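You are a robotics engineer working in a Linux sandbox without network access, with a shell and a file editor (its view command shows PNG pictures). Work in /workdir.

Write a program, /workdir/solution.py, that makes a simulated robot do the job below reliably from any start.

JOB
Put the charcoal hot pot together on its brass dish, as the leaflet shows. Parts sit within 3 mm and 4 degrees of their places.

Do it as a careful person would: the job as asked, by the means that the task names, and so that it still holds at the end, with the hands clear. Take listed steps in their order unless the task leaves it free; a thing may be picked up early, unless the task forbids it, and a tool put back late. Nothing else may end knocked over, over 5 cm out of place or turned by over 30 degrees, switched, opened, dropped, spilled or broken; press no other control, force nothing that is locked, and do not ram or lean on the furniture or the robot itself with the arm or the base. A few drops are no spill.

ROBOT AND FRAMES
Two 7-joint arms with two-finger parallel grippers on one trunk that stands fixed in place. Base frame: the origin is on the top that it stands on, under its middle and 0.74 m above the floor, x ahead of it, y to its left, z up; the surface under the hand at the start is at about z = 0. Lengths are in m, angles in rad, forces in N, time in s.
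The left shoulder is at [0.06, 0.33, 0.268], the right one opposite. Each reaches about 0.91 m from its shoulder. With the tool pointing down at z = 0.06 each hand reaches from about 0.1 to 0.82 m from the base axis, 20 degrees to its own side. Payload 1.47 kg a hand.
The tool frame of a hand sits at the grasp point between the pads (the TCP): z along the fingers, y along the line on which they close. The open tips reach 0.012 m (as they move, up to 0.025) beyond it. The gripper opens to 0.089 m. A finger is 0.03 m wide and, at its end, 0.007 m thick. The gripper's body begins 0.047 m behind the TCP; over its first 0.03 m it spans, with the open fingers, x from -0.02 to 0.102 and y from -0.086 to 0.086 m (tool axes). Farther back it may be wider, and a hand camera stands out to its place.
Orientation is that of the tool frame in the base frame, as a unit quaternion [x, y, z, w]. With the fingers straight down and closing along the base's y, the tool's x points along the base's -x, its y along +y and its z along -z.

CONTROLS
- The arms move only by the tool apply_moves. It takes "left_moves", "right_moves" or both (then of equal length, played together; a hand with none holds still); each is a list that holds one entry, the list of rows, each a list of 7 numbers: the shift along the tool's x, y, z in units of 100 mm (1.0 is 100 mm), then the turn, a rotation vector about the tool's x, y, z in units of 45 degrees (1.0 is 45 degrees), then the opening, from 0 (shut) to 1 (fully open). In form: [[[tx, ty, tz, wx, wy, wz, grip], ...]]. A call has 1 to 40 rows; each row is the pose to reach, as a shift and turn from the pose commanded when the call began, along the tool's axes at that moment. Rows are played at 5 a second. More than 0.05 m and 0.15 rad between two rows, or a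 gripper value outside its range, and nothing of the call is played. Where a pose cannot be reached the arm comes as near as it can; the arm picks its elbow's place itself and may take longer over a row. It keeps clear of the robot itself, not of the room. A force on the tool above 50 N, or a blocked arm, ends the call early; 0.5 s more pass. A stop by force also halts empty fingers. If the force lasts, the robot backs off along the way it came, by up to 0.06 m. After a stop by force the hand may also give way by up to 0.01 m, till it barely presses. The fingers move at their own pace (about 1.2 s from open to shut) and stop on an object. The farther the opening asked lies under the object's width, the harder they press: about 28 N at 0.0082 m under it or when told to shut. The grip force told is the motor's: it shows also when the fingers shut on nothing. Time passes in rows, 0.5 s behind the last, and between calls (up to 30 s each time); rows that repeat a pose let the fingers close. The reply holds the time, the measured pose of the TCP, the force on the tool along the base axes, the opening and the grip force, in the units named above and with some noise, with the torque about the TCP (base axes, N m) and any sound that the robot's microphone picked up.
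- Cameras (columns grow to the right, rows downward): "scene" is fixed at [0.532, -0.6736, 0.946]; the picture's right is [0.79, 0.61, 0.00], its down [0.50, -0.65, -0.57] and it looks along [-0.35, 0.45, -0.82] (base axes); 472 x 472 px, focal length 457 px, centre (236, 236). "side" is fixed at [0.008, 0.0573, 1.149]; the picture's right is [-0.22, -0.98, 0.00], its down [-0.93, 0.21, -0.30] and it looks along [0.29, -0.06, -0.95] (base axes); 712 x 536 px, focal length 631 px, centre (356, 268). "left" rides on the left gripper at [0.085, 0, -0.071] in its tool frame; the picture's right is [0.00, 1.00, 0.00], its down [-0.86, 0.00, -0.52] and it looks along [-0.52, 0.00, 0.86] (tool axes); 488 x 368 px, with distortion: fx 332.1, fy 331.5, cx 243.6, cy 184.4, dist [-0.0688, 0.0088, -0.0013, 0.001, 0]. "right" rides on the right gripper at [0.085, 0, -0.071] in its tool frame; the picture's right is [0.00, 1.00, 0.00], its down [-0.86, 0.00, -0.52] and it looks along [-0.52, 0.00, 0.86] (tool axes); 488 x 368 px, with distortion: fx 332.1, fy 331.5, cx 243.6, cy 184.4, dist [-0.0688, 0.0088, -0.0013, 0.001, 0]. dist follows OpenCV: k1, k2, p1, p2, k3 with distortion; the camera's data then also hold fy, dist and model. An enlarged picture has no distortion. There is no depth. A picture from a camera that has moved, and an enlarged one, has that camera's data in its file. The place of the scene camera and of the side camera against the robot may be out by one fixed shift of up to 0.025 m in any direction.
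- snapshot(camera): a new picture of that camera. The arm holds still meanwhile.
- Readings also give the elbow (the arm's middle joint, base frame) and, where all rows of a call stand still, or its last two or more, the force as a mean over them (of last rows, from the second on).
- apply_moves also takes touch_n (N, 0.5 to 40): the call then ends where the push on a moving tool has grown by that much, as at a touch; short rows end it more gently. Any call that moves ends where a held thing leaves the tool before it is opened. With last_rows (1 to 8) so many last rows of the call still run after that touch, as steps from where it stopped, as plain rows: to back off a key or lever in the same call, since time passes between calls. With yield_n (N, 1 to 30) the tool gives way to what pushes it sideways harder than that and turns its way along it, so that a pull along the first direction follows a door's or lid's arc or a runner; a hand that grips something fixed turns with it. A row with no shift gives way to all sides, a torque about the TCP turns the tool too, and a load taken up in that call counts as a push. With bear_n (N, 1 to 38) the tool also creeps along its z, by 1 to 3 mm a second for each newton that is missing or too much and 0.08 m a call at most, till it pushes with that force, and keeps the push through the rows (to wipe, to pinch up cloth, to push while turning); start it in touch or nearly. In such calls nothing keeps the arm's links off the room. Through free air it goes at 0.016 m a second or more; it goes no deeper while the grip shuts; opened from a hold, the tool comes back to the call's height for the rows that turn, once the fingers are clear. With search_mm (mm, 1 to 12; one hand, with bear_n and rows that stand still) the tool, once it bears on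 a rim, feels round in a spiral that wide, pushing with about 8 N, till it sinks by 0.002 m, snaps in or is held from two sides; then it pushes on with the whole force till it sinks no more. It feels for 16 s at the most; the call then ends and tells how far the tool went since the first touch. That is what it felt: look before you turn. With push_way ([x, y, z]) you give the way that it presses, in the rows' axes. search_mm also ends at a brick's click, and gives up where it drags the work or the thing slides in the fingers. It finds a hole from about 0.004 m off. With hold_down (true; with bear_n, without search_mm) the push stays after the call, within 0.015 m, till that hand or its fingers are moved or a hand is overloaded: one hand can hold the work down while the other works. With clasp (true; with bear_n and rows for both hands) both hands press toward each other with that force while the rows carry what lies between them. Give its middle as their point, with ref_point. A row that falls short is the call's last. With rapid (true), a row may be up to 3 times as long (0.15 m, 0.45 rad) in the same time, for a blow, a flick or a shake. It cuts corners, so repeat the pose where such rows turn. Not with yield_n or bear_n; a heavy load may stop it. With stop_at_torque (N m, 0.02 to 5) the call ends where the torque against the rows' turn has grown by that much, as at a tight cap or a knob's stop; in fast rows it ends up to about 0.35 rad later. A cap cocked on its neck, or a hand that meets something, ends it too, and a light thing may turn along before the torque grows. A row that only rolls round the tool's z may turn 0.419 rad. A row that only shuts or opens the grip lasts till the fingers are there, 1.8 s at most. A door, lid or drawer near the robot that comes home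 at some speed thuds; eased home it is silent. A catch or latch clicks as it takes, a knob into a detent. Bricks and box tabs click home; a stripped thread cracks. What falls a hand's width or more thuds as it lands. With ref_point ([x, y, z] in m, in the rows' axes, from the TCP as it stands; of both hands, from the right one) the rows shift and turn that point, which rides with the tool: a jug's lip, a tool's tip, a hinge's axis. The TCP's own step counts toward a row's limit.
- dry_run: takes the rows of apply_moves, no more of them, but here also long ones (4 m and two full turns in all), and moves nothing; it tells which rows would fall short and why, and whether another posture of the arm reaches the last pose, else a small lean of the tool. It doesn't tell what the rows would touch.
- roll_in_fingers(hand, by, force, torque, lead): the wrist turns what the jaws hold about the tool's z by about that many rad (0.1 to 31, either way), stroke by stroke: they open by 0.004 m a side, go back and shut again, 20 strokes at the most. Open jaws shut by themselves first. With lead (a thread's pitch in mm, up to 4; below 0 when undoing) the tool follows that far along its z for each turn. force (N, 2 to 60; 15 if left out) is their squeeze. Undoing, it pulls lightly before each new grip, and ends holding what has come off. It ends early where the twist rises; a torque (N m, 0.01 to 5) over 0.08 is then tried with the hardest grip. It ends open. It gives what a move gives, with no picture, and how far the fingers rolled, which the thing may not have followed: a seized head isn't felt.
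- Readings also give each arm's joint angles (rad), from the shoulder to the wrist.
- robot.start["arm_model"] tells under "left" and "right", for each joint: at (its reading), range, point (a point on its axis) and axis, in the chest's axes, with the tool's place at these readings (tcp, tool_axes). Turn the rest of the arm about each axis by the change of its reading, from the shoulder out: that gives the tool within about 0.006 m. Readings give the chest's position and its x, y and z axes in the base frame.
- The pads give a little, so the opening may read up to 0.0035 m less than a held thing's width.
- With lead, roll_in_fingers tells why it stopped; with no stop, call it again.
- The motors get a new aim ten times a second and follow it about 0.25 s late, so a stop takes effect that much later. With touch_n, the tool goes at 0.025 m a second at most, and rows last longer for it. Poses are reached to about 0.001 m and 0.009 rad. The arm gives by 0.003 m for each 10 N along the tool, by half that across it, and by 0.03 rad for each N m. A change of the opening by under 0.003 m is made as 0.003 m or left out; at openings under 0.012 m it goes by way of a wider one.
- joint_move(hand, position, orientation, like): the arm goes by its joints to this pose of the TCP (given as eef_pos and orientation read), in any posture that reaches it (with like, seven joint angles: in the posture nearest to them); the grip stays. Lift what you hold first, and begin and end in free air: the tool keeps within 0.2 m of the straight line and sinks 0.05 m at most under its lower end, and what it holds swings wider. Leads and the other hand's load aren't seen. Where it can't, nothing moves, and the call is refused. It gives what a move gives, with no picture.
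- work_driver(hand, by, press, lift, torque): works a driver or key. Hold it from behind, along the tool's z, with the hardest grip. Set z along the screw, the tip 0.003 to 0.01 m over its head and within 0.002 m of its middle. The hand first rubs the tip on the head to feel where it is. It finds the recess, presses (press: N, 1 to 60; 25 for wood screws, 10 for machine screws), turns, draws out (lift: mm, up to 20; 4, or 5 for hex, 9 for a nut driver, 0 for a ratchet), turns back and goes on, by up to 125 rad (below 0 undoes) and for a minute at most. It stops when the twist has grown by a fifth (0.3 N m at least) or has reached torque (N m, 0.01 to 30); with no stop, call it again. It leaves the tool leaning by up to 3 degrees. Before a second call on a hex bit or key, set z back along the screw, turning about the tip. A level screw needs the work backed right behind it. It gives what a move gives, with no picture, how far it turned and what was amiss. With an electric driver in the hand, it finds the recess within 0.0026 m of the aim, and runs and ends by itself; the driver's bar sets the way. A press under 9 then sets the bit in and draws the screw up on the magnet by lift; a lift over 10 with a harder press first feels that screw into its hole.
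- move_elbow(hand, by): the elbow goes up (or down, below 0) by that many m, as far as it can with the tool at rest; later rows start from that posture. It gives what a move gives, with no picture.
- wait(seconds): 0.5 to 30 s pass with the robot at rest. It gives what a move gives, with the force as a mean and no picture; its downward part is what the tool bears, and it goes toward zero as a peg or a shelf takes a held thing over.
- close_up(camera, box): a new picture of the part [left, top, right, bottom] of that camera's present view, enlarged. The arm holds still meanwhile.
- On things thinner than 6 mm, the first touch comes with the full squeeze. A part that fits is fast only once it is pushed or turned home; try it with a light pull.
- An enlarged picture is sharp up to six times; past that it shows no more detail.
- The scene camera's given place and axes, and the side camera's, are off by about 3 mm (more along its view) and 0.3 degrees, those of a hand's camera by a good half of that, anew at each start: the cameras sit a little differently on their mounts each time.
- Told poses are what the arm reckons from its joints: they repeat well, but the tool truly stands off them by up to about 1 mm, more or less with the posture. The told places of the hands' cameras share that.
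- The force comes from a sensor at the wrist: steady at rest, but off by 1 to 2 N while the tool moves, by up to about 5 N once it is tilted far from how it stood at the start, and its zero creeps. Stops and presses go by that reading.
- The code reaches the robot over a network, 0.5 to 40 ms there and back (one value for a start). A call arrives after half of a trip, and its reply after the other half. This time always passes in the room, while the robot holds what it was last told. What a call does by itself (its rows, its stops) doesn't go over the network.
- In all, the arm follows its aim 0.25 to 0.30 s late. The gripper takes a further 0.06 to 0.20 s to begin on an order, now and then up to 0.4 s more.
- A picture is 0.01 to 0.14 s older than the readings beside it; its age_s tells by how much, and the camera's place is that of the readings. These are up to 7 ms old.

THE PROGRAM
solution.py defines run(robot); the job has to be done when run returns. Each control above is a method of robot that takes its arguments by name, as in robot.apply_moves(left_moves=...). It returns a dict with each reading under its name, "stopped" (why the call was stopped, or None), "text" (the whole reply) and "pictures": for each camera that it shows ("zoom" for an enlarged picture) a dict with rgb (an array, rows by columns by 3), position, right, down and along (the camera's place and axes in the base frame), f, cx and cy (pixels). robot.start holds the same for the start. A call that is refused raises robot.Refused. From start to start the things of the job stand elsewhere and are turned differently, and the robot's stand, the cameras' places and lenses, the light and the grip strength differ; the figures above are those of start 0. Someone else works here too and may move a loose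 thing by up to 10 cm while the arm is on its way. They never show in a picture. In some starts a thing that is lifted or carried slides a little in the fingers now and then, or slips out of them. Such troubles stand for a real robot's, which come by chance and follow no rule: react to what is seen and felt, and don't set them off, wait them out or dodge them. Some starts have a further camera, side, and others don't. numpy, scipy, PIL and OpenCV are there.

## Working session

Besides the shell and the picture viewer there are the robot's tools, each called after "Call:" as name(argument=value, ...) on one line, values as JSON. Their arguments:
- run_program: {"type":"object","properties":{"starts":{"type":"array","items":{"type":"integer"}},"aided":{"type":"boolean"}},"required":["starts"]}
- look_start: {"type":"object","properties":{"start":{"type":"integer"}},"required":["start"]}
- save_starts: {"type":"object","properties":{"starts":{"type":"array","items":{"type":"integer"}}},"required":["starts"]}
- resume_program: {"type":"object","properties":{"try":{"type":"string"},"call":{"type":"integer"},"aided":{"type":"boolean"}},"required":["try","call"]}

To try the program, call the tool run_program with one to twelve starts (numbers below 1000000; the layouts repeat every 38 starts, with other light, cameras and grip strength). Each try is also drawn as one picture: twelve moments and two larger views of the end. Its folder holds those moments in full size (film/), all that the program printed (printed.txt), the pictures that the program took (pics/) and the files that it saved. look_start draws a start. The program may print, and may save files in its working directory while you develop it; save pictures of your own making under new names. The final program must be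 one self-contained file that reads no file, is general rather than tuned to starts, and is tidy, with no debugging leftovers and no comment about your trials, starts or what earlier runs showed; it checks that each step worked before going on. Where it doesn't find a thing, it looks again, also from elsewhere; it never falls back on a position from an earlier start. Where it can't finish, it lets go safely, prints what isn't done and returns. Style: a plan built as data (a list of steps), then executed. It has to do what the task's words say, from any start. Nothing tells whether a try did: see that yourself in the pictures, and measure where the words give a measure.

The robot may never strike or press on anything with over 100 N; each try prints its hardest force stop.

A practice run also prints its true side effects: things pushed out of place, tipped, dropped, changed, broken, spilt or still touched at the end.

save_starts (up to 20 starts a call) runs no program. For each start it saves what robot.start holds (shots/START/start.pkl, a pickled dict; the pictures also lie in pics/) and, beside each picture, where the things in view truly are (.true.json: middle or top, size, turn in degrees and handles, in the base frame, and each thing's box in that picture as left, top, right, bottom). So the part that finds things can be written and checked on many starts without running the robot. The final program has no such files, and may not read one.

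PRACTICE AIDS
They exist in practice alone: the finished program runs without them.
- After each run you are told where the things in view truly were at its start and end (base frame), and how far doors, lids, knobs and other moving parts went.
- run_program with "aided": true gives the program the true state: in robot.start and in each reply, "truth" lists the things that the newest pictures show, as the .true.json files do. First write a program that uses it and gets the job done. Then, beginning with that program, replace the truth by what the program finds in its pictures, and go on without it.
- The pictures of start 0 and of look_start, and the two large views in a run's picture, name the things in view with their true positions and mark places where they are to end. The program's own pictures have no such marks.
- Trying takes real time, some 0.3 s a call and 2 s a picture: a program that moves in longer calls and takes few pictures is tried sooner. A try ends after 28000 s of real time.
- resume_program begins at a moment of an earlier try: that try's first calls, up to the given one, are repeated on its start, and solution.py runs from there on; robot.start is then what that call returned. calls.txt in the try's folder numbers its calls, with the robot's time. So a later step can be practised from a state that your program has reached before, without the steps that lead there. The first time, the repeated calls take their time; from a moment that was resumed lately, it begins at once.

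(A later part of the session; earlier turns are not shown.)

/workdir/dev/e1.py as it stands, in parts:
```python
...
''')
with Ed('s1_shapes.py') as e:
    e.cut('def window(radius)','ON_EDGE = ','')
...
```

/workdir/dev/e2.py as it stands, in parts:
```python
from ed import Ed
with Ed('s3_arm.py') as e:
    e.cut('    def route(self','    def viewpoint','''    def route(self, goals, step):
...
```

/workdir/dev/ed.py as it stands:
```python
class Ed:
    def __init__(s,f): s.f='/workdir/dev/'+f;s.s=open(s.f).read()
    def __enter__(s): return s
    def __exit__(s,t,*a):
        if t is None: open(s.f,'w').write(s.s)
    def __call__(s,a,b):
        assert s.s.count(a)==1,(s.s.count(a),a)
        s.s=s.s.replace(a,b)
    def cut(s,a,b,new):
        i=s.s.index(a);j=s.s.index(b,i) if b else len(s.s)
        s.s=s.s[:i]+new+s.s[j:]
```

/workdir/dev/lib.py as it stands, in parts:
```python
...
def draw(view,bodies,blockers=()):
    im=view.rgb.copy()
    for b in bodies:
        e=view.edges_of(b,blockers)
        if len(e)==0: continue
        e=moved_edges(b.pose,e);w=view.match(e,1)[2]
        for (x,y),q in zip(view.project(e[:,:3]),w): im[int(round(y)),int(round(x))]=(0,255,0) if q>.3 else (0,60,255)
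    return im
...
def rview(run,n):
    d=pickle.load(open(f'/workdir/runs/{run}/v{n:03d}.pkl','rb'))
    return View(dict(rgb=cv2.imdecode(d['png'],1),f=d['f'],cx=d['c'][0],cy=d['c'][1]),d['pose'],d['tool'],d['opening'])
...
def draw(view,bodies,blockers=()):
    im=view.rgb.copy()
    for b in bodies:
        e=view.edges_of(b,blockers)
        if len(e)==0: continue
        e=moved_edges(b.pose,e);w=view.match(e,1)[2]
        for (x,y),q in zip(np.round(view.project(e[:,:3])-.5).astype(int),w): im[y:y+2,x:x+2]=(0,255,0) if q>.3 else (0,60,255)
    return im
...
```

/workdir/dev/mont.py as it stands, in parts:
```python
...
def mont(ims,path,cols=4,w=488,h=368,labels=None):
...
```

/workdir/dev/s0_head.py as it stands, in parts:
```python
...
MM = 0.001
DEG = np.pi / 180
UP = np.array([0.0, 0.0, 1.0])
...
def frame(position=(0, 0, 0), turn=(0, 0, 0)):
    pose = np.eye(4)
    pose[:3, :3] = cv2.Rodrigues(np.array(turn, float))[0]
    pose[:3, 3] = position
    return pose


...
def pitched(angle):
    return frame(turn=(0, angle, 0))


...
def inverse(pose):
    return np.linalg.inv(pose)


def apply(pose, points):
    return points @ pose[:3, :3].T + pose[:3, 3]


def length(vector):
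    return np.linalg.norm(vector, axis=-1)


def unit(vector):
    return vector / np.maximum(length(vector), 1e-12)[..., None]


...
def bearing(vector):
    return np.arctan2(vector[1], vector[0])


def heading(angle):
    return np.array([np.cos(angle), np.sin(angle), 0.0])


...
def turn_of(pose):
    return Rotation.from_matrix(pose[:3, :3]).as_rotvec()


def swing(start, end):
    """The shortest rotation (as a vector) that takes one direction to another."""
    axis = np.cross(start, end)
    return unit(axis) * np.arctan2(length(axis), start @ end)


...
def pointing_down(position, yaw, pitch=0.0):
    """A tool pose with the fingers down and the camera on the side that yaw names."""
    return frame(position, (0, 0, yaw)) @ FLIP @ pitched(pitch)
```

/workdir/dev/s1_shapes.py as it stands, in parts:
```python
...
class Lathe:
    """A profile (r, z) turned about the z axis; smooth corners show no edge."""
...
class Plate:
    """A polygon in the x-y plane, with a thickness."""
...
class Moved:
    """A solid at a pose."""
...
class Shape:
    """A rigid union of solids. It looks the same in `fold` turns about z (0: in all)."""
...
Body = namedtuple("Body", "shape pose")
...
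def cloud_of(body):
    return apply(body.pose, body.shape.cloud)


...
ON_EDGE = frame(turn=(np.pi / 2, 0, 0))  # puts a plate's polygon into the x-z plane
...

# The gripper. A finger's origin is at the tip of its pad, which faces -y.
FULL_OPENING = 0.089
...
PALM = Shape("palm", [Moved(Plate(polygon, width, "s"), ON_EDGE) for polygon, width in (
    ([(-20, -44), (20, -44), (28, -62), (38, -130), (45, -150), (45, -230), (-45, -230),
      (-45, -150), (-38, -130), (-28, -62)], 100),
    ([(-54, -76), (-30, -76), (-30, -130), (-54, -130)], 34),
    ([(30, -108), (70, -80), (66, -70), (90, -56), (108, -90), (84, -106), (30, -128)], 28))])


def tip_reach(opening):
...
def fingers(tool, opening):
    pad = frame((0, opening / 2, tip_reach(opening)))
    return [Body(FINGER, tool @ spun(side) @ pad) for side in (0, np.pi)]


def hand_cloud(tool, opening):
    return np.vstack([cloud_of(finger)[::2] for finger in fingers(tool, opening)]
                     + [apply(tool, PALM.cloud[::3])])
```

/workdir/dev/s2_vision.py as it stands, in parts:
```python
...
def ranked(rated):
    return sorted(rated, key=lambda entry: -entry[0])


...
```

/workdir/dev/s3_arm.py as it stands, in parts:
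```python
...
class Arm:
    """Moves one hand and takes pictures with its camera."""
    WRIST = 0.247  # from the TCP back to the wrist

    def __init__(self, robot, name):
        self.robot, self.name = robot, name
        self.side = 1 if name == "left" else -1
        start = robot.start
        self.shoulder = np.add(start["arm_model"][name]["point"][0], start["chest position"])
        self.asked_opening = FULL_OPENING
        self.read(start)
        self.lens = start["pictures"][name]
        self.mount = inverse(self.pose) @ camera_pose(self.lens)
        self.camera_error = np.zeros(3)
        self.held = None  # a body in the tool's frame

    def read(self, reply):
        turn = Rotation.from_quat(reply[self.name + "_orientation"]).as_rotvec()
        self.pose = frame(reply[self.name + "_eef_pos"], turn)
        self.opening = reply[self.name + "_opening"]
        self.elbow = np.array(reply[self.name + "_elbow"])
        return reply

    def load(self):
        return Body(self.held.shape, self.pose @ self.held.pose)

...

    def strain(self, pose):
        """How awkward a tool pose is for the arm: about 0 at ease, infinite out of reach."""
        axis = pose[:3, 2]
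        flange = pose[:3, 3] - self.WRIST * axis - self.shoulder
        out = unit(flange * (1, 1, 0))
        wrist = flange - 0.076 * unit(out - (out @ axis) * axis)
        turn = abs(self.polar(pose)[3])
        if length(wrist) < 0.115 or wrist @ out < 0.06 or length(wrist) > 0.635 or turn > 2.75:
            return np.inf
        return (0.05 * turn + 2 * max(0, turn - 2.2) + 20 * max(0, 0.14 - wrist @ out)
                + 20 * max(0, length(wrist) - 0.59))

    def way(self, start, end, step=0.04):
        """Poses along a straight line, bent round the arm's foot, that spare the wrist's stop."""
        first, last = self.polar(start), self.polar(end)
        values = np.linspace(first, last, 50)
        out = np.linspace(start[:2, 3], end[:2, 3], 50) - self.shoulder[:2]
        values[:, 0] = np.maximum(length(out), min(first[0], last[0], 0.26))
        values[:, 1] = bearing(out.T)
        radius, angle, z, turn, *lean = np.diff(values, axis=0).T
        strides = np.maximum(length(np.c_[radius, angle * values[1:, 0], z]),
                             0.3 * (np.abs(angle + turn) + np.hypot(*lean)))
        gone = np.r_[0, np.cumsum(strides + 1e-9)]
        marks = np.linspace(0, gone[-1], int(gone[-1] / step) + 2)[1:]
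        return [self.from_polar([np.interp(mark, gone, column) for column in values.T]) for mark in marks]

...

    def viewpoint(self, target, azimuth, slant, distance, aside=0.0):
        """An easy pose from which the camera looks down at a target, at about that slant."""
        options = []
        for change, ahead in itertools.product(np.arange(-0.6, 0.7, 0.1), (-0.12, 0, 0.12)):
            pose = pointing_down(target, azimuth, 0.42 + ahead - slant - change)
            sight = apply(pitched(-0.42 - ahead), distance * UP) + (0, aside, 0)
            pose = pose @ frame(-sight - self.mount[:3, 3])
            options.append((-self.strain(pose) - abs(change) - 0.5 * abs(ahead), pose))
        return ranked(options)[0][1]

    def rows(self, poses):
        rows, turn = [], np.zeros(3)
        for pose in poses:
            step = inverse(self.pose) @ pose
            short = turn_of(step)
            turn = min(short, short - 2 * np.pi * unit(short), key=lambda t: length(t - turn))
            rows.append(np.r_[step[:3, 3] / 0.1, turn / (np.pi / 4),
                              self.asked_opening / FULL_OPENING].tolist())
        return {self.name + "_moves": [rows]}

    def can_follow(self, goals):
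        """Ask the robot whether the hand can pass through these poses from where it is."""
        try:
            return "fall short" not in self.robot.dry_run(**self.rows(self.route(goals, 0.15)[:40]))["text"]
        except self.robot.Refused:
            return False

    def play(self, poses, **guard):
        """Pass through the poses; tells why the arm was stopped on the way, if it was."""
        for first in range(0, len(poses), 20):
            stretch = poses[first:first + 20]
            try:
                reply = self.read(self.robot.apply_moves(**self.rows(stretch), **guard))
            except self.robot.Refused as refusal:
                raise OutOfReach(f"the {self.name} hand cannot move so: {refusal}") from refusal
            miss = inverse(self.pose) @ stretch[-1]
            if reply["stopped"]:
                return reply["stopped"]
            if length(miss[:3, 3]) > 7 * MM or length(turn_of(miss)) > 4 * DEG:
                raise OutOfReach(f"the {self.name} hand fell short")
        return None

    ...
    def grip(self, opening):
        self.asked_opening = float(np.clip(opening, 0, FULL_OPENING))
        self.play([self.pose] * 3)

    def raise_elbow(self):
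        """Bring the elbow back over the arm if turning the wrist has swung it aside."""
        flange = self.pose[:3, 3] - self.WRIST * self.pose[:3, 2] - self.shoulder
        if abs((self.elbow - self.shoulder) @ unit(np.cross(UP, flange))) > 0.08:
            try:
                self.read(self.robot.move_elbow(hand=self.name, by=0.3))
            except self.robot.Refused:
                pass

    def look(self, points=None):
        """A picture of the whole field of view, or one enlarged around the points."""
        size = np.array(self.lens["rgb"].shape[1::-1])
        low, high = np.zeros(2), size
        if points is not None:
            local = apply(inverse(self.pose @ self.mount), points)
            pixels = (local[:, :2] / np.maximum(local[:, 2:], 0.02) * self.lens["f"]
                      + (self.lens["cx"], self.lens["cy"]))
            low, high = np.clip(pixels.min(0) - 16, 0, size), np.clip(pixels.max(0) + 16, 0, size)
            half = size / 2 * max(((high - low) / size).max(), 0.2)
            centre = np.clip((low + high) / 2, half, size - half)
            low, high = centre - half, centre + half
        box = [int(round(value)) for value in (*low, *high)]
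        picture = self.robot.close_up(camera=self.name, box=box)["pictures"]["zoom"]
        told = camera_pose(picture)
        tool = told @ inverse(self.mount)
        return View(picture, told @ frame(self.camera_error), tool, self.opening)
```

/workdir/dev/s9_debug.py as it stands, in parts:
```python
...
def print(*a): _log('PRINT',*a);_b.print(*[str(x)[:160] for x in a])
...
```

View /tmp/a.png

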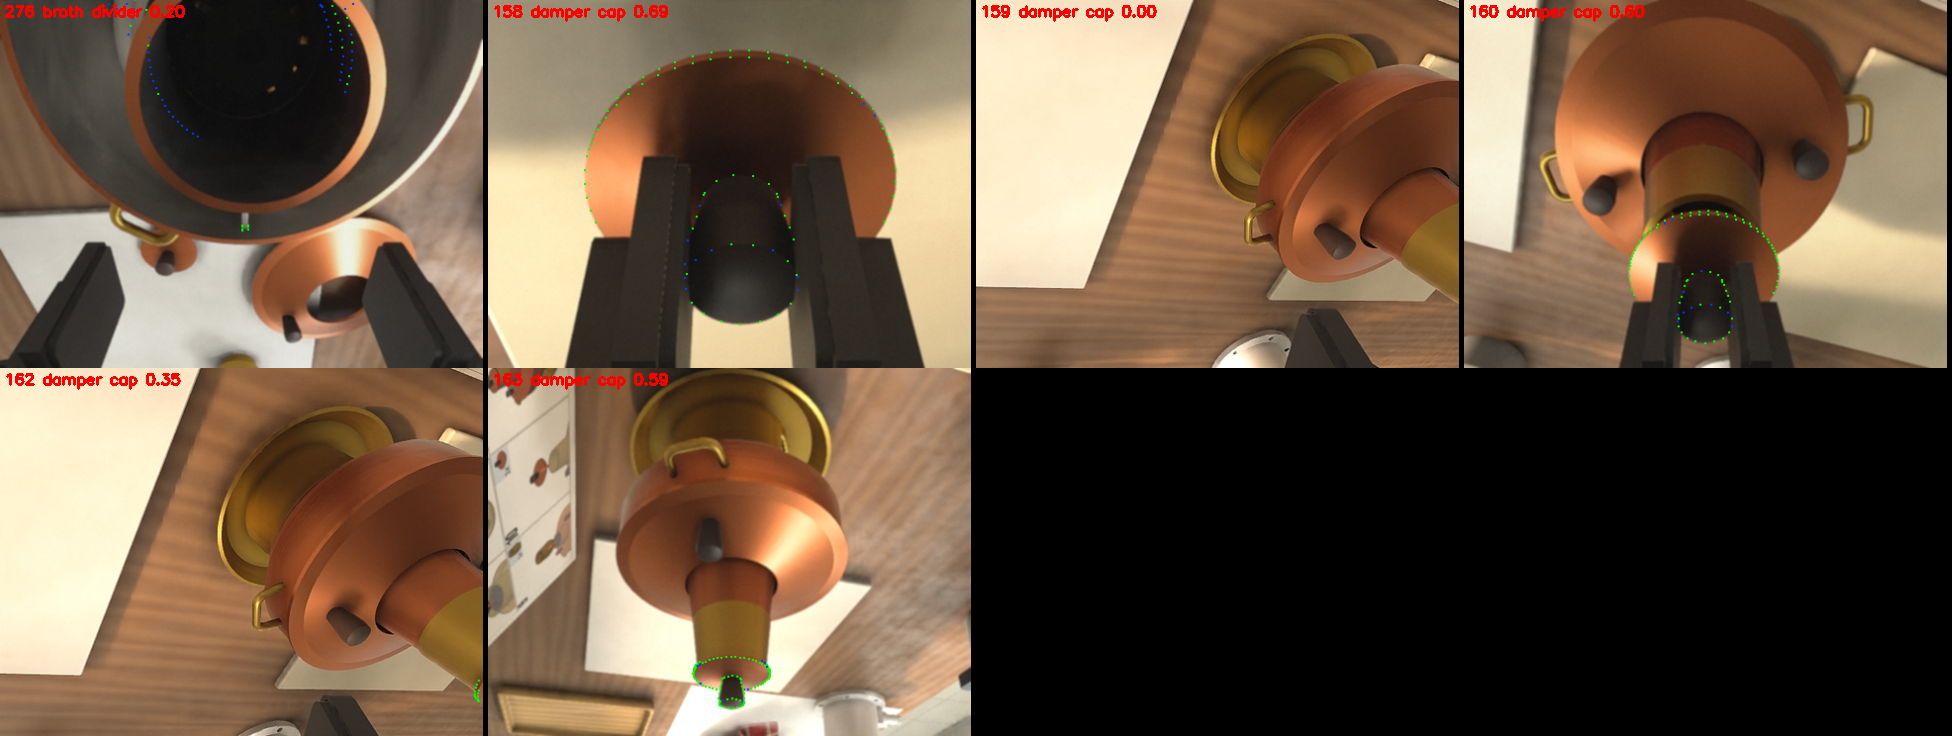

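```bash
cd /workdir/dev; cat > e4.py <<'EOF'
from ed import Ed
with Ed('s1_shapes.py') as e:
    e('''# The gripper. A finger''','''LEAFLET = Shape("leaflet", [Moved(Plate([(0, 0), (193, 0), (137, 265)], 420, "s"), ON_EDGE)], fold=1)

# The gripper. A finger''')
    e('''(30, -128)], 28))])
''','''(30, -128)], 28))])
LINK = Shape("link of an arm", [Lathe([(0, -60), (52, -60), (52, 150), (0, 150)], "s")])
''')
    e.cut('def hand_cloud',None,'')
with Ed('s3_arm.py') as e:
    e('''    WRIST = 0.247  # from the TCP back to the wrist
''','''    UPPER_ARM, FOREARM, CRANK, HAND = 0.298, 0.351, 0.076, 0.247
''')
    e('''        self.lens = start''','''        self.easy_joints = self.joints[:6] + [0.0]
        self.lens = start''')
    e('''        return reply

''','''        self.joints = list(reply[self.name + "_joint angles"])
        return reply

''')
    e.cut('    def strain(','    def way(','''    def posture(self, pose):
        """With the elbow up: the back of the hand, the wrist, and the way the forearm points."""
        axis = pose[:3, 2]
        heel = pose[:3, 3] - self.HAND * axis
        forearm = (heel - self.shoulder) * (1, 1, 0)
        for _ in range(2):
            wrist = heel - self.CRANK * unit(forearm - (forearm @ axis) * axis)
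            span = wrist - self.shoulder
            bend = (self.FOREARM ** 2 + span @ span - self.UPPER_ARM ** 2) / (2 * self.FOREARM * length(span))
            slope = np.arcsin(unit(span)[2]) - np.arccos(min(bend, 1)) - 0.22
            forearm = np.cos(slope) * heading(bearing(span)) + np.sin(slope) * UP
        return heel, wrist, forearm

    def strain(self, pose):
        """How awkward a tool pose is for the arm: about 0 at ease, infinite out of reach."""
        heel, wrist, forearm = self.posture(pose)
        crank, span = unit(heel - wrist), length(wrist - self.shoulder)
        ahead = (wrist - self.shoulder) @ heading(bearing(heel - self.shoulder))
        bend = np.arctan2(forearm @ crank, forearm @ pose[:3, 2])
        turn = np.arccos(np.clip(crank @ pose[:3, 0], -1, 1))
        if not (0.115 < span < 0.635 and ahead > 0.06 and bend > 0.45 and turn < 2.75 and heel[2] < 0.63):
            return np.inf
        return (0.05 * turn + 2 * max(0, turn - 2.2) + 2 * max(0, 0.7 - bend)
                + 20 * max(0, 0.14 - ahead) + 20 * max(0, span - 0.59))

    def limbs(self, pose=None, opening=None):
        """Fingers, palm, wrist and forearm as bodies: where they are, or would be at a pose."""
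        pose = self.pose if pose is None else pose
        heel, wrist, forearm = self.posture(pose)
        return [*fingers(pose, opening or self.opening), Body(PALM, pose),
                Body(LINK, frame(heel, swing(UP, unit(wrist - heel)))),
                Body(LINK, frame(wrist - 0.08 * forearm, swing(UP, -forearm)))]

    def cloud(self, pose, opening=None):
        """Points all over the limbs and the held part at a tool pose."""
        clouds = [apply(limb.pose, limb.shape.cloud[::3]) for limb in self.limbs(pose, opening)]
        return np.vstack(clouds + ([apply(pose, cloud_of(self.held))] if self.held else []))

''')
    e.cut('    def viewpoint(','    def rows(','''    def viewpoints(self, target, azimuth, slant, distance, aside=0.0):
        """Poses from which the camera looks down at a target about like that, the easiest first."""
        options = []
        for turn, change, ahead, further in itertools.product(
                (0, -0.35, 0.35), np.arange(-0.6, 0.7, 0.15), (-0.12, 0, 0.12), (0, -0.04, 0.04, 0.09)):
            pose = pointing_down(target, azimuth + turn, 0.42 + ahead - slant - change)
            sight = apply(pitched(-0.42 - ahead), (distance + further) * UP) + (0, aside, 0)
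            pose = pose @ frame(-sight - self.mount[:3, 3])
            cost = self.strain(pose) + abs(turn) + abs(change) + 0.5 * abs(ahead) + 5 * abs(further)
            options += [(-cost, pose)] if cost < np.inf else []
        return [pose for _, pose in ranked(options)]

''')
    e('''    def can_follow(self, goals):''','''    def is_at(self, pose):
        miss = inverse(self.pose) @ pose
        return length(miss[:3, 3]) < 7 * MM and length(turn_of(miss)) < 4 * DEG

    def can_follow(self, goals):''')
    e('''            miss = inverse(self.pose) @ stretch[-1]
''','')
    e('''if length(miss[:3, 3]) > 7 * MM or length(turn_of(miss)) > 4 * DEG:''','''if not self.is_at(stretch[-1]):''')
    e('''        self.asked_opening = float(np.clip(opening, 0, FULL_OPENING))
        self.play([self.pose] * 3)
''','''        if opening != self.asked_opening or opening == 0:
            self.asked_opening = float(np.clip(opening, 0, FULL_OPENING))
            self.play([self.pose] * 3)

    def unwind(self, pose):
        """Go to a pose by the joints, in a posture like the one the arm began in."""
        orientation = Rotation.from_matrix(pose[:3, :3]).as_quat().tolist()
        with suppress(self.robot.Refused):
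            self.read(self.robot.joint_move(hand=self.name, position=pose[:3, 3].tolist(),
                                            orientation=orientation, like=self.easy_joints))
''')
    e.cut('        flange = self.pose[:3, 3] - self.WRIST','    def look(','''        out = self.posture(self.pose)[1] - self.shoulder
        if abs((self.elbow - self.shoulder) @ unit(np.cross(UP, out))) > 0.08:
            with suppress(self.robot.Refused):
                self.read(self.robot.move_elbow(hand=self.name, by=0.3))

''')
EOF
python e4.py; cat > x5.py <<'EOF'
from lib import *
class R: start=pickle.load(open('../shots/3/start.pkl','rb'))
L,Rr=Arm(R,'left'),Arm(R,'right')
for a,p,q,j in [(L,[0.4276,-0.1993,0.3298],[0.857,-0.516,-0.003,-0.004],(1.873,-.096)),(Rr,[0.4881,-0.4239,0.3432],[0.759,-0.581,-0.233,-0.178],(1.785,.934)),(L,[0.4594,0.4558,0.3426],[0.759,0.583,-0.229,0.177],(1.861,.754)),(L,L.pose[:3,3],[0,1,0,0],L.joints[5:])]:
    P=frame(p,Rotation.from_quat(q).as_rotvec());h,w,f=a.posture(P);c=unit(h-w)
    print(round(np.arctan2(f@c,f@P[:3,2]),2),round(np.arccos(c@P[:3,0]),2),j,a.strain(P))
t=time.time();print(len(L.viewpoints(np.array([.4,0,0]),0,.6,.3)),time.time()-t,len(L.cloud(L.pose)),len(LEAFLET.cloud))
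# leaflet geometry
ims=[]
for run,x,y,yaw in(('015_start3',.638,-.196,0),('015_start13',.638,.23,0),('015_start6',.647,-.14,-2)):
    b=Body(LEAFLET,frame((x,y,0),yaw*DEG*UP)@frame((-.0965,0,0)))
    for n in (15,18,9,23): ims.append(draw(rview(run,n),[b]))
mont(ims,'/tmp/a.png',4)
EOF
python x5.py
```

```text
1.85 0.12 (1.873, -0.096) inf
1.83 0.84 (1.785, 0.934) 0.042229074059908764
1.85 0.77 (1.861, 0.754) 0.0384287130302943
1.28 2.45 [1.276, -2.457] 0.6158055965955439
239 0.04650735855102539 2549 9036
```

View /tmp/a.png

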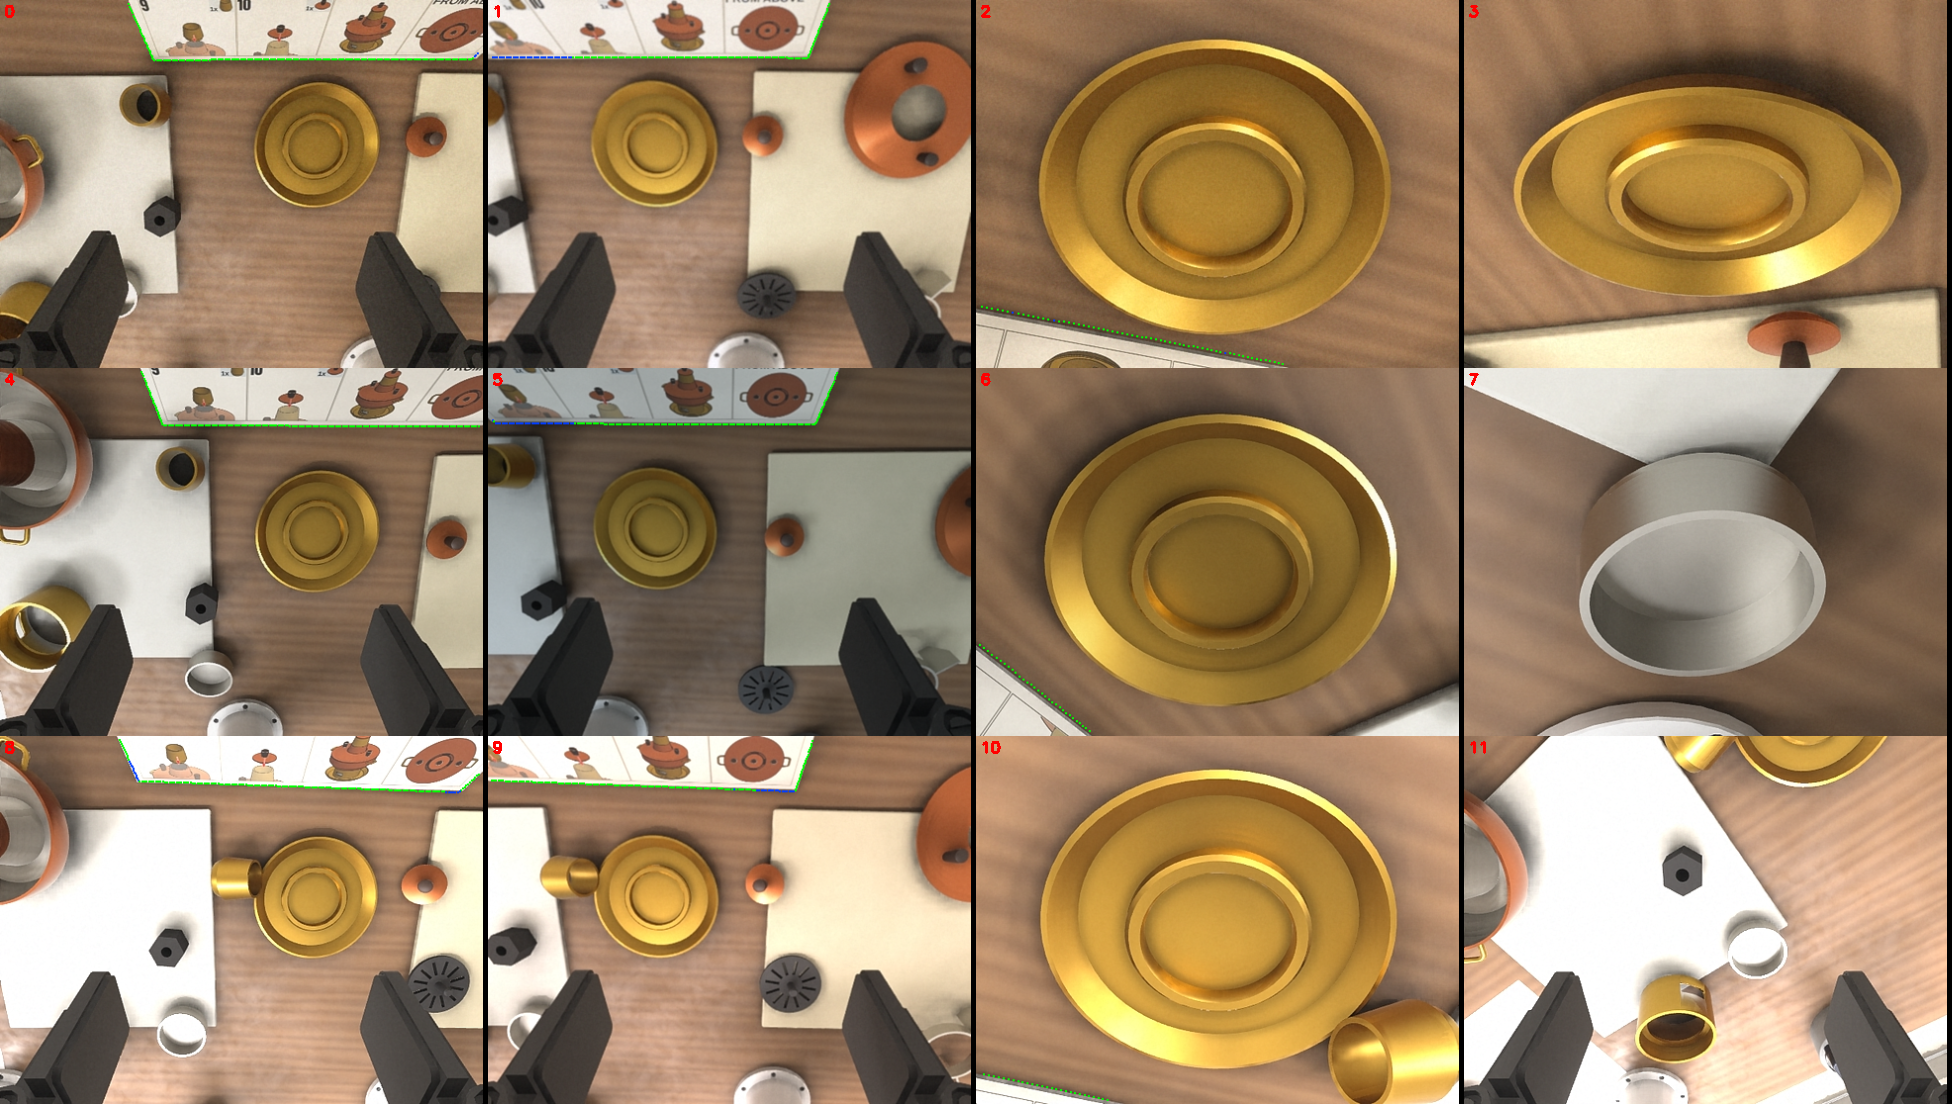

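```bash
cd /workdir/dev && ls && wc -l s*.py && cat mk.sh rs.sh ed.py && cat s0_head.py s1_shapes.py
```

```text
bak010
base0.py
e1.py
e2.py
e3.py
e4.py
ed.py
hw.py
hw2.py
hw3.py
lib.py
mk.sh
mont.py
rings.py
rs.sh
s0_head.py
s1_shapes.py
s2_stub.py
s2_vision.py
s3_arm.py
s4_job.py
s9_debug.py
sf.py
shapefit.py
t1.py
t2.py
t_survey.py
test_survey.py
v1.py
v2.py
v3.py
x1.py
x2.py
x3.py
x4.py
x5.py
  111 s0_head.py
  289 s1_shapes.py
    5 s2_stub.py
  341 s2_vision.py
  200 s3_arm.py
  556 s4_job.py
   77 s9_debug.py
    8 sf.py
   92 shapefit.py
 1679 total
cd /workdir/dev; cat s0_head.py s1_shapes.py s2_vision.py s3_arm.py s4_job.py $@ > ../solution.py; python -c "import ast;ast.parse(open('/workdir/solution.py').read())"; wc -l ../solution.py
# rs.sh RUN CALL [extra.py]: build a solution that goes on from a saved state
cd /workdir/dev; python -c "
import sys;print('_resume(_p.loads(',repr(open('/workdir/runs/$1/state$2.pkl','rb').read()),'))')" > x_res.py; sh mk.sh s9_debug.py x_res.py $3
class Ed:
    def __init__(s,f): s.f='/workdir/dev/'+f;s.s=open(s.f).read()
    def __enter__(s): return s
    def __exit__(s,t,*a):
        if t is None: open(s.f,'w').write(s.s)
    def __call__(s,a,b):
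        assert s.s.count(a)==1,(s.s.count(a),a)
        s.s=s.s.replace(a,b)
    def cut(s,a,b,new):
        i=s.s.index(a);j=s.s.index(b,i) if b else len(s.s)
        s.s=s.s[:i]+new+s.s[j:]
"""Assemble the charcoal hot pot on its brass dish.

The hand cameras find each part by fitting its known shape to the edges in the pictures.
One hand fetches a part while the other watches it being lined up over its seat.
PLAN, near the end of the file, lists the steps; run() carries them out.
"""
import itertools
from collections import namedtuple
from contextlib import suppress
from functools import lru_cache

import cv2
import numpy as np
from scipy.spatial.transform import Rotation

MM = 0.001
DEG = np.pi / 180
UP = np.array([0.0, 0.0, 1.0])


class Trouble(Exception):
    """A step did not go as meant; it may be tried again."""


class OutOfReach(Trouble):
    """A hand cannot get to where it is wanted."""


class NoGrasp(Trouble):
    """A part lies so that no hand can take it to where it is wanted."""


# ---------------------------------------------------------------- poses (4 x 4 matrices)

def frame(position=(0, 0, 0), turn=(0, 0, 0)):
    pose = np.eye(4)
    pose[:3, :3] = cv2.Rodrigues(np.array(turn, float))[0]
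    pose[:3, 3] = position
    return pose


def spun(angle):
    return frame(turn=(0, 0, angle))


def pitched(angle):
    return frame(turn=(0, angle, 0))


def lifted(pose, rise):
    return frame(rise * UP) @ pose


def inverse(pose):
    return np.linalg.inv(pose)


def apply(pose, points):
    return points @ pose[:3, :3].T + pose[:3, 3]


def length(vector):
    return np.linalg.norm(vector, axis=-1)


def unit(vector):
    return vector / np.maximum(length(vector), 1e-12)[..., None]


def wrap(angle, period=2 * np.pi):
    return (angle + period / 2) % period - period / 2


def bearing(vector):
    return np.arctan2(vector[1], vector[0])


def heading(angle):
    return np.array([np.cos(angle), np.sin(angle), 0.0])


def around(count):
    return np.arange(count) * 2 * np.pi / count


def turn_of(pose):
    return Rotation.from_matrix(pose[:3, :3]).as_rotvec()


def swing(start, end):
    """The shortest rotation (as a vector) that takes one direction to another."""
    axis = np.cross(start, end)
    return unit(axis) * np.arctan2(length(axis), start @ end)


def tilt_of(pose):
    return np.arccos(np.clip(pose[2, 2], -1, 1))


def yaw_of(pose):
    return np.arctan2(pose[1, 0] - pose[0, 1], pose[0, 0] + pose[1, 1])


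FLIP = frame(turn=(np.pi, 0, 0))


def pointing_down(position, yaw, pitch=0.0):
    """A tool pose with the fingers down and the camera on the side that yaw names."""
    return frame(position, (0, 0, yaw)) @ FLIP @ pitched(pitch)


# ---------------------------------------------------------------- shapes (given in mm)

COLOURS = "bcds"  # brass, copper, dark, steel


class Outline:
    """A table of the signed distance to a polygon."""
    CELL = 0.25 * MM

    def __init__(self, corners):
        self.low = corners.min(0) - 30 * MM
        self.size = ((corners.max(0) + 30 * MM - self.low) / self.CELL).astype(int)
        inside = np.zeros(self.size[::-1], np.uint8)
        cells = np.round((corners - self.low) / self.CELL * 16).astype(np.int32)
        cv2.fillPoly(inside, [cells], 1, shift=4)
        self.table = self.CELL * (cv2.distanceTransform(1 - inside, cv2.DIST_L2, 5)
                                  - cv2.distanceTransform(inside, cv2.DIST_L2, 5) + inside)

    def distance(self, a, b):
        i, j = (a - self.low[0]) / self.CELL + 0.5, (b - self.low[1]) / self.CELL + 0.5
        column, row = np.clip(i, 0, self.size[0] - 1), np.clip(j, 0, self.size[1] - 1)
        beyond = np.maximum(np.abs(i - column), np.abs(j - row)) * self.CELL
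        return self.table[row.astype(int), column.astype(int)] + beyond


def ring(radius, z, step=3 * MM):
    """Samples of a level circle, as rows of point and tangent."""
    a = around(int(np.clip(2 * np.pi * radius / step, 12, 108)))
    return np.c_[radius * np.cos(a), radius * np.sin(a), z + 0 * a, -np.sin(a), np.cos(a), 0 * a]


def line(start, end, step=3 * MM):
    count = max(1, round(length(end - start) / step))
    share = (np.arange(count)[:, None] + 0.5) / count
    return np.c_[start + share * (end - start), np.tile(unit(end - start), (count, 1))]


def loop(corners):
    return np.vstack([line(a, b) for a, b in zip(corners, np.roll(corners, -1, 0))])


def moved_edges(pose, edges):
    return np.c_[apply(pose, edges[:, :3]), edges[:, 3:] @ pose[:3, :3].T]


class Lathe:
    """A profile (r, z) turned about the z axis; smooth corners show no edge."""

    def __init__(self, profile, colours, smooth=()):
        corners = np.array(profile) * MM
        self.sides = list(zip(corners, np.roll(corners, -1, 0)))
        on_axis = corners[0, 0] == 0
        self.outline = Outline(np.vstack([corners, corners[::-1] * (-1, 1)]) if on_axis else corners)
        self.edges = np.vstack([ring(r, z) for k, (r, z) in enumerate(corners) if r and k not in smooth])
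        skin = [(ring(r, z, 5 * MM)[:, :3], COLOURS.index(colour))
                for (a, b), colour in zip(self.sides, itertools.cycle(colours))
                for r, z in line(a, b, 4 * MM)[:, :2] if r > 0]
        self.skin = np.vstack([points for points, _ in skin])
        self.colours = np.concatenate([[colour] * len(points) for points, colour in skin])

    def distance(self, points):
        x, y = points[..., 0], points[..., 1]
        return self.outline.distance(np.sqrt(x * x + y * y), points[..., 2])

    def contours(self, eye):
        """The lines along which the outer walls turn away from the eye."""
        for (r0, z0), (r1, z1) in self.sides:
            if z1 - z0 > 3 * MM:
                cosine = (r0 + (r1 - r0) * (eye[2] - z0) / (z1 - z0)) / max(length(eye[:2]), 1e-9)
                for side in (-1, 1) if abs(cosine) < 1 else ():
                    out = heading(bearing(eye) + side * np.arccos(cosine))
                    yield line(r0 * out + z0 * UP, r1 * out + z1 * UP)


class Plate:
    """A polygon in the x-y plane, with a thickness."""

    def __init__(self, polygon, thickness, colour):
        corners = np.array(polygon) * MM
        self.half = thickness * MM / 2
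        self.outline = Outline(corners)
        low, high = (np.c_[corners, np.full(len(corners), z)] for z in (-self.half, self.half))
        posts = [line(a, b) for a, b in zip(low, high)] if thickness > 8 else []
        self.edges = np.vstack([loop(low), loop(high)] + posts)
        (x0, y0), (x1, y1) = corners.min(0), corners.max(0)
        grid = np.mgrid[x0:x1:4 * MM, y0:y1:4 * MM, 0:1].reshape(3, -1).T
        grid = grid[self.outline.distance(grid[:, 0], grid[:, 1]) < -MM]
        walls = [loop(low)[:, :3] + rise for rise in line(0 * UP, 2 * self.half * UP, 5 * MM)[:, :3]]
        self.skin = np.vstack([grid - self.half * UP, grid + self.half * UP] + walls)
        self.colours = np.full(len(self.skin), COLOURS.index(colour))

    def distance(self, points):
        return np.maximum(self.outline.distance(points[..., 0], points[..., 1]),
                          np.abs(points[..., 2]) - self.half)

    def contours(self, eye):
        return ()


class Wire:
    """A round wire bent along a polygon in the x-y plane."""

    def __init__(self, polygon, radius, colour):
        corners = np.array(polygon) * MM
        self.radius, self.outline = radius * MM, Outline(corners)
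        self.core = loop(np.c_[corners, np.zeros(len(corners))])
        self.edges, self.skin = np.zeros((0, 6)), self.core[:, :3] + self.radius * UP
        self.colours = np.full(len(self.skin), COLOURS.index(colour))

    def distance(self, points):
        return np.hypot(self.outline.distance(points[..., 0], points[..., 1]), points[..., 2]) - self.radius

    def contours(self, eye):
        across = self.radius * unit(np.cross(self.core[:, 3:], eye - self.core[:, :3]))
        return [self.core + side * np.c_[across, 0 * across] for side in (-1, 1)]


class Moved:
    """A solid at a pose."""

    def __init__(self, solid, pose):
        self.solid, self.pose, self.into = solid, pose, inverse(pose)
        self.edges, self.skin = moved_edges(pose, solid.edges), apply(pose, solid.skin)
        self.colours = solid.colours

    def distance(self, points):
        return self.solid.distance(apply(self.into, points))

    def contours(self, eye):
        return [moved_edges(self.pose, edges) for edges in self.solid.contours(apply(self.into, eye))]


class Shape:
    """A rigid union of solids. It looks the same in `fold` turns about z (0: in all)."""

    def __init__(self, name, solids, marks=(), fold=0):
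        self.name, self.solids, self.fold = name, solids, fold
        self.edges = np.vstack([solid.edges for solid in solids] + list(marks))
        self.skin = np.vstack([solid.skin for solid in solids])
        self.colours = np.concatenate([solid.colours for solid in solids])
        self.cloud = np.vstack([self.edges[:, :3], self.skin[::3]])
        low, high = self.cloud.min(0), self.cloud.max(0)
        self.middle = (low[2] + high[2]) / 2 * UP
        self.height = high[2]
        self.radius = length(self.cloud[:, :2]).max()
        self.bound = length(self.cloud - self.middle).max()

    def distance(self, points):
        return np.minimum.reduce([solid.distance(points) for solid in self.solids])

    def hides(self, points, eye):
        """Which points have this shape between them and the eye (all in its own frame)."""
        rays = unit(eye - points)
        along = ((self.middle - points) * rays).sum(1)
        half = np.sqrt(np.maximum(self.bound ** 2 - length(self.middle - points) ** 2 + along ** 2, 0))
        gone = np.maximum(along - half, 0.7 * MM)
        end = np.minimum(along + half, length(eye - points))
        hidden = np.zeros(len(points), bool)
        active = np.flatnonzero(gone < end)
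        while len(active):
            steps = gone[active, None] + np.arange(6) * 1.2 * MM
            gaps = self.distance(points[active, None] + steps[..., None] * rays[active, None])
            hidden[active] = gaps.min(1) < -0.2 * MM
            gone[active] = steps[:, -1] + np.maximum(gaps[:, -1], 1.2 * MM)
            active = active[~hidden[active] & (gone[active] < end[active])]
        return hidden

    def lines_from(self, eye):
        return np.vstack([self.edges] + [lines for solid in self.solids for lines in solid.contours(eye)])

    def edges_from(self, eye):
        edges = self.lines_from(eye)
        return edges[~self.hides(edges[:, :3], eye)]

    def skin_from(self, eye):
        """Up to 120 points of the surface that face the eye, and their colours."""
        facing = self.distance(self.skin + 3 * MM * unit(eye - self.skin))
        picked = np.flatnonzero(facing >= min(1.2 * MM, np.quantile(facing, 0.9)))
        picked = picked[::len(picked) // 120 + 1]
        picked = picked[~self.hides(self.skin[picked], eye)]
        return self.skin[picked], self.colours[picked]


Body = namedtuple("Body", "shape pose")


def middle_of(body):
    return apply(body.pose, body.shape.middle)


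def cloud_of(body):
    return apply(body.pose, body.shape.cloud)


def nudged(body, step):
    """The body, shifted and turned about its middle by a step of six numbers."""
    middle = middle_of(body)
    return Body(body.shape, frame(middle + step[:3], step[3:]) @ frame(-middle) @ body.pose)


def step_between(body, other):
    return np.r_[middle_of(other) - middle_of(body), turn_of(other.pose @ inverse(body.pose))]


def clearance(points, bodies, enough=0.03):
    """The least distance from the points to the bodies, up to `enough`."""
    for shape, pose in bodies:
        near = points[length(points - apply(pose, shape.middle)) < shape.bound + enough]
        if len(near):
            enough = min(enough, shape.distance(apply(inverse(pose), near)).min())
    return enough


def skyline(points, bodies, margin):
    """The height of the bodies under the points, or less than `margin` beside them."""
    def cells(cloud):
        return tuple(np.clip(cloud[..., k] / (5 * MM) + 250, 0, 499).astype(int) for k in (0, 1))

    heights, width = np.zeros((500, 500), np.float32), 2 * round(margin / (5 * MM)) + 1
    for cloud in map(cloud_of, bodies):
        np.maximum.at(heights, cells(cloud), cloud[:, 2])
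    return cv2.dilate(heights, cv2.getStructuringElement(cv2.MORPH_ELLIPSE, (width, width)))[cells(points)]


def knob(x, top):
    profile = [(0, -22), (6.2, -22), (8.9, -7.7), (8.5, -2), (0, 0)]
    return Moved(Lathe(profile, "d", smooth=(1, 2)), frame((x * MM, 0, top * MM)))


ON_EDGE = frame(turn=(np.pi / 2, 0, 0))  # puts a plate's polygon into the x-z plane
ACROSS = spun(np.pi / 2) @ ON_EDGE  # and into the y-z plane
SLOT = loop(np.array([(17, -2, 6), (38, -2, 6), (38, 2, 6), (17, 2, 6)]) * MM)
HANDLE = [(81, 17.4), (99, 15.2), (103.1, 10.5), (103.1, -10.5), (99, -15.2), (81, -17.4), (83, 0)]
FIN = [(44.5, 0), (63, 0), (80, 24), (80, 46), (42, 46), (41.5, 28)]

DISH = Shape("brass dish", [Lathe(
    [(0, 0), (70, 0), (84.2, 18), (81, 19.3), (69.1, 5), (45.6, 5), (45.6, 12), (43.6, 14),
     (37.9, 14), (36.3, 12), (36.3, 5), (0, 5)], "b", smooth=(1,))])
PAN = Shape("ash pan", [Lathe(
    [(0, 0), (34.3, 0), (35.5, 1.2), (35.5, 26), (32.5, 26), (32.5, 4), (0, 4)], "s", smooth=(5,))])
STAND = Shape("fire stand", [Lathe(
    [(46.5, 0), (50.5, 0), (50.5, 62), (46.4, 62), (46.4, 40), (38, 40), (38, 36), (46.5, 36)], "b")])
GRATE = Shape("iron grate", [Lathe(
    [(0, 0), (43.8, 0), (45, 1.2), (45, 6), (6.1, 6), (6.1, 28), (4.5, 30), (0, 30)], "d")],
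    marks=[moved_edges(spun(a), SLOT) for a in around(12)], fold=12)
BRIQUETTE = Shape("charcoal briquette", [Moved(
    Plate([23.5 * heading(a + np.pi / 2)[:2] for a in around(6)], 40, "d"), frame(20 * MM * UP))],
    marks=[ring(7 * MM, 0), ring(7 * MM, 40 * MM)], fold=6)
POT = Shape("copper pot", [Lathe(
    [(41.8, 0), (44.1, 0), (45.7, 1.8), (45.7, 10), (66, 10), (85, 40), (85, 68), (82, 68), (82, 41),
     (64.5, 14), (42.5, 14), (35.2, 66.2), (28, 120), (24.9, 120)], "cccccccsssscdd", smooth=(5, 8))]
    + [Moved(Wire(HANDLE, 2.7, "b"), frame(56 * MM * UP, a * UP)) for a in around(2)], fold=2)
DIVIDER = Shape("broth divider", [Lathe([(39.9, 28), (43.4, 28), (43.4, 46), (39.9, 46)], "s")]
                + [Moved(Plate(FIN, 3, "s"), spun(a) @ ACROSS) for a in around(3)], fold=3)
LID = Shape("ring lid", [Lathe(
    [(76.5, 0), (79.2, 0), (81, 1.5), (81, 6), (87, 6), (87, 9), (77, 10.9), (34.9, 26.8),
     (34.9, 23.4), (76.5, 7.7)], "c"), knob(58, 43), knob(-58, 43)], fold=2)
PIPE = Shape("chimney pipe", [Lathe(
    [(21, 0), (23, 0), (24, 1.2), (24, 12), (28.5, 12), (24.1, 52), (21, 52)], "b")])
CAP = Shape("damper cap", [Lathe(
    [(0, 0), (19, 0), (20.2, 1.2), (20.2, 7), (27, 7), (27, 9), (6.6, 13), (0, 13)], "c"), knob(0, 33)])

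LEAFLET = Shape("leaflet", [Moved(Plate([(0, 0), (193, 0), (137, 265)], 420, "s"), ON_EDGE)], fold=1)

# The gripper. A finger's origin is at the tip of its pad, which faces -y.
FULL_OPENING = 0.089
FINGER = Shape("finger", [Moved(Plate(polygon, width, "d"), ACROSS) for polygon, width in (
    ([(0, 0), (7, 0), (7, -44), (0, -44)], 30),
    ([(7, -9), (13.5, -9), (13.5, -44), (7, -44)], 17),
    ([(3, -44), (17, -44), (21, -52), (10, -66), (0, -66)], 27),
    ([(21, -52), (41, -72), (41, -84), (10, -84), (10, -66)], 18))])
PALM = Shape("palm", [Moved(Plate(polygon, width, "s"), ON_EDGE) for polygon, width in (
    ([(-20, -44), (20, -44), (28, -62), (38, -130), (45, -150), (45, -230), (-45, -230),
      (-45, -150), (-38, -130), (-28, -62)], 100),
    ([(-54, -76), (-30, -76), (-30, -130), (-54, -130)], 34),
    ([(30, -108), (70, -80), (66, -70), (90, -56), (108, -90), (84, -106), (30, -128)], 28))])
LINK = Shape("link of an arm", [Lathe([(0, -60), (52, -60), (52, 150), (0, 150)], "s")])


def tip_reach(opening):
    """How far the fingertips stand beyond the TCP; the fingers swing on links."""
    return np.sqrt(0.055 ** 2 - (opening / 2 - 0.009) ** 2) - 0.030


def fingers(tool, opening):
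    pad = frame((0, opening / 2, tip_reach(opening)))
    return [Body(FINGER, tool @ spun(side) @ pad) for side in (0, np.pi)]
```

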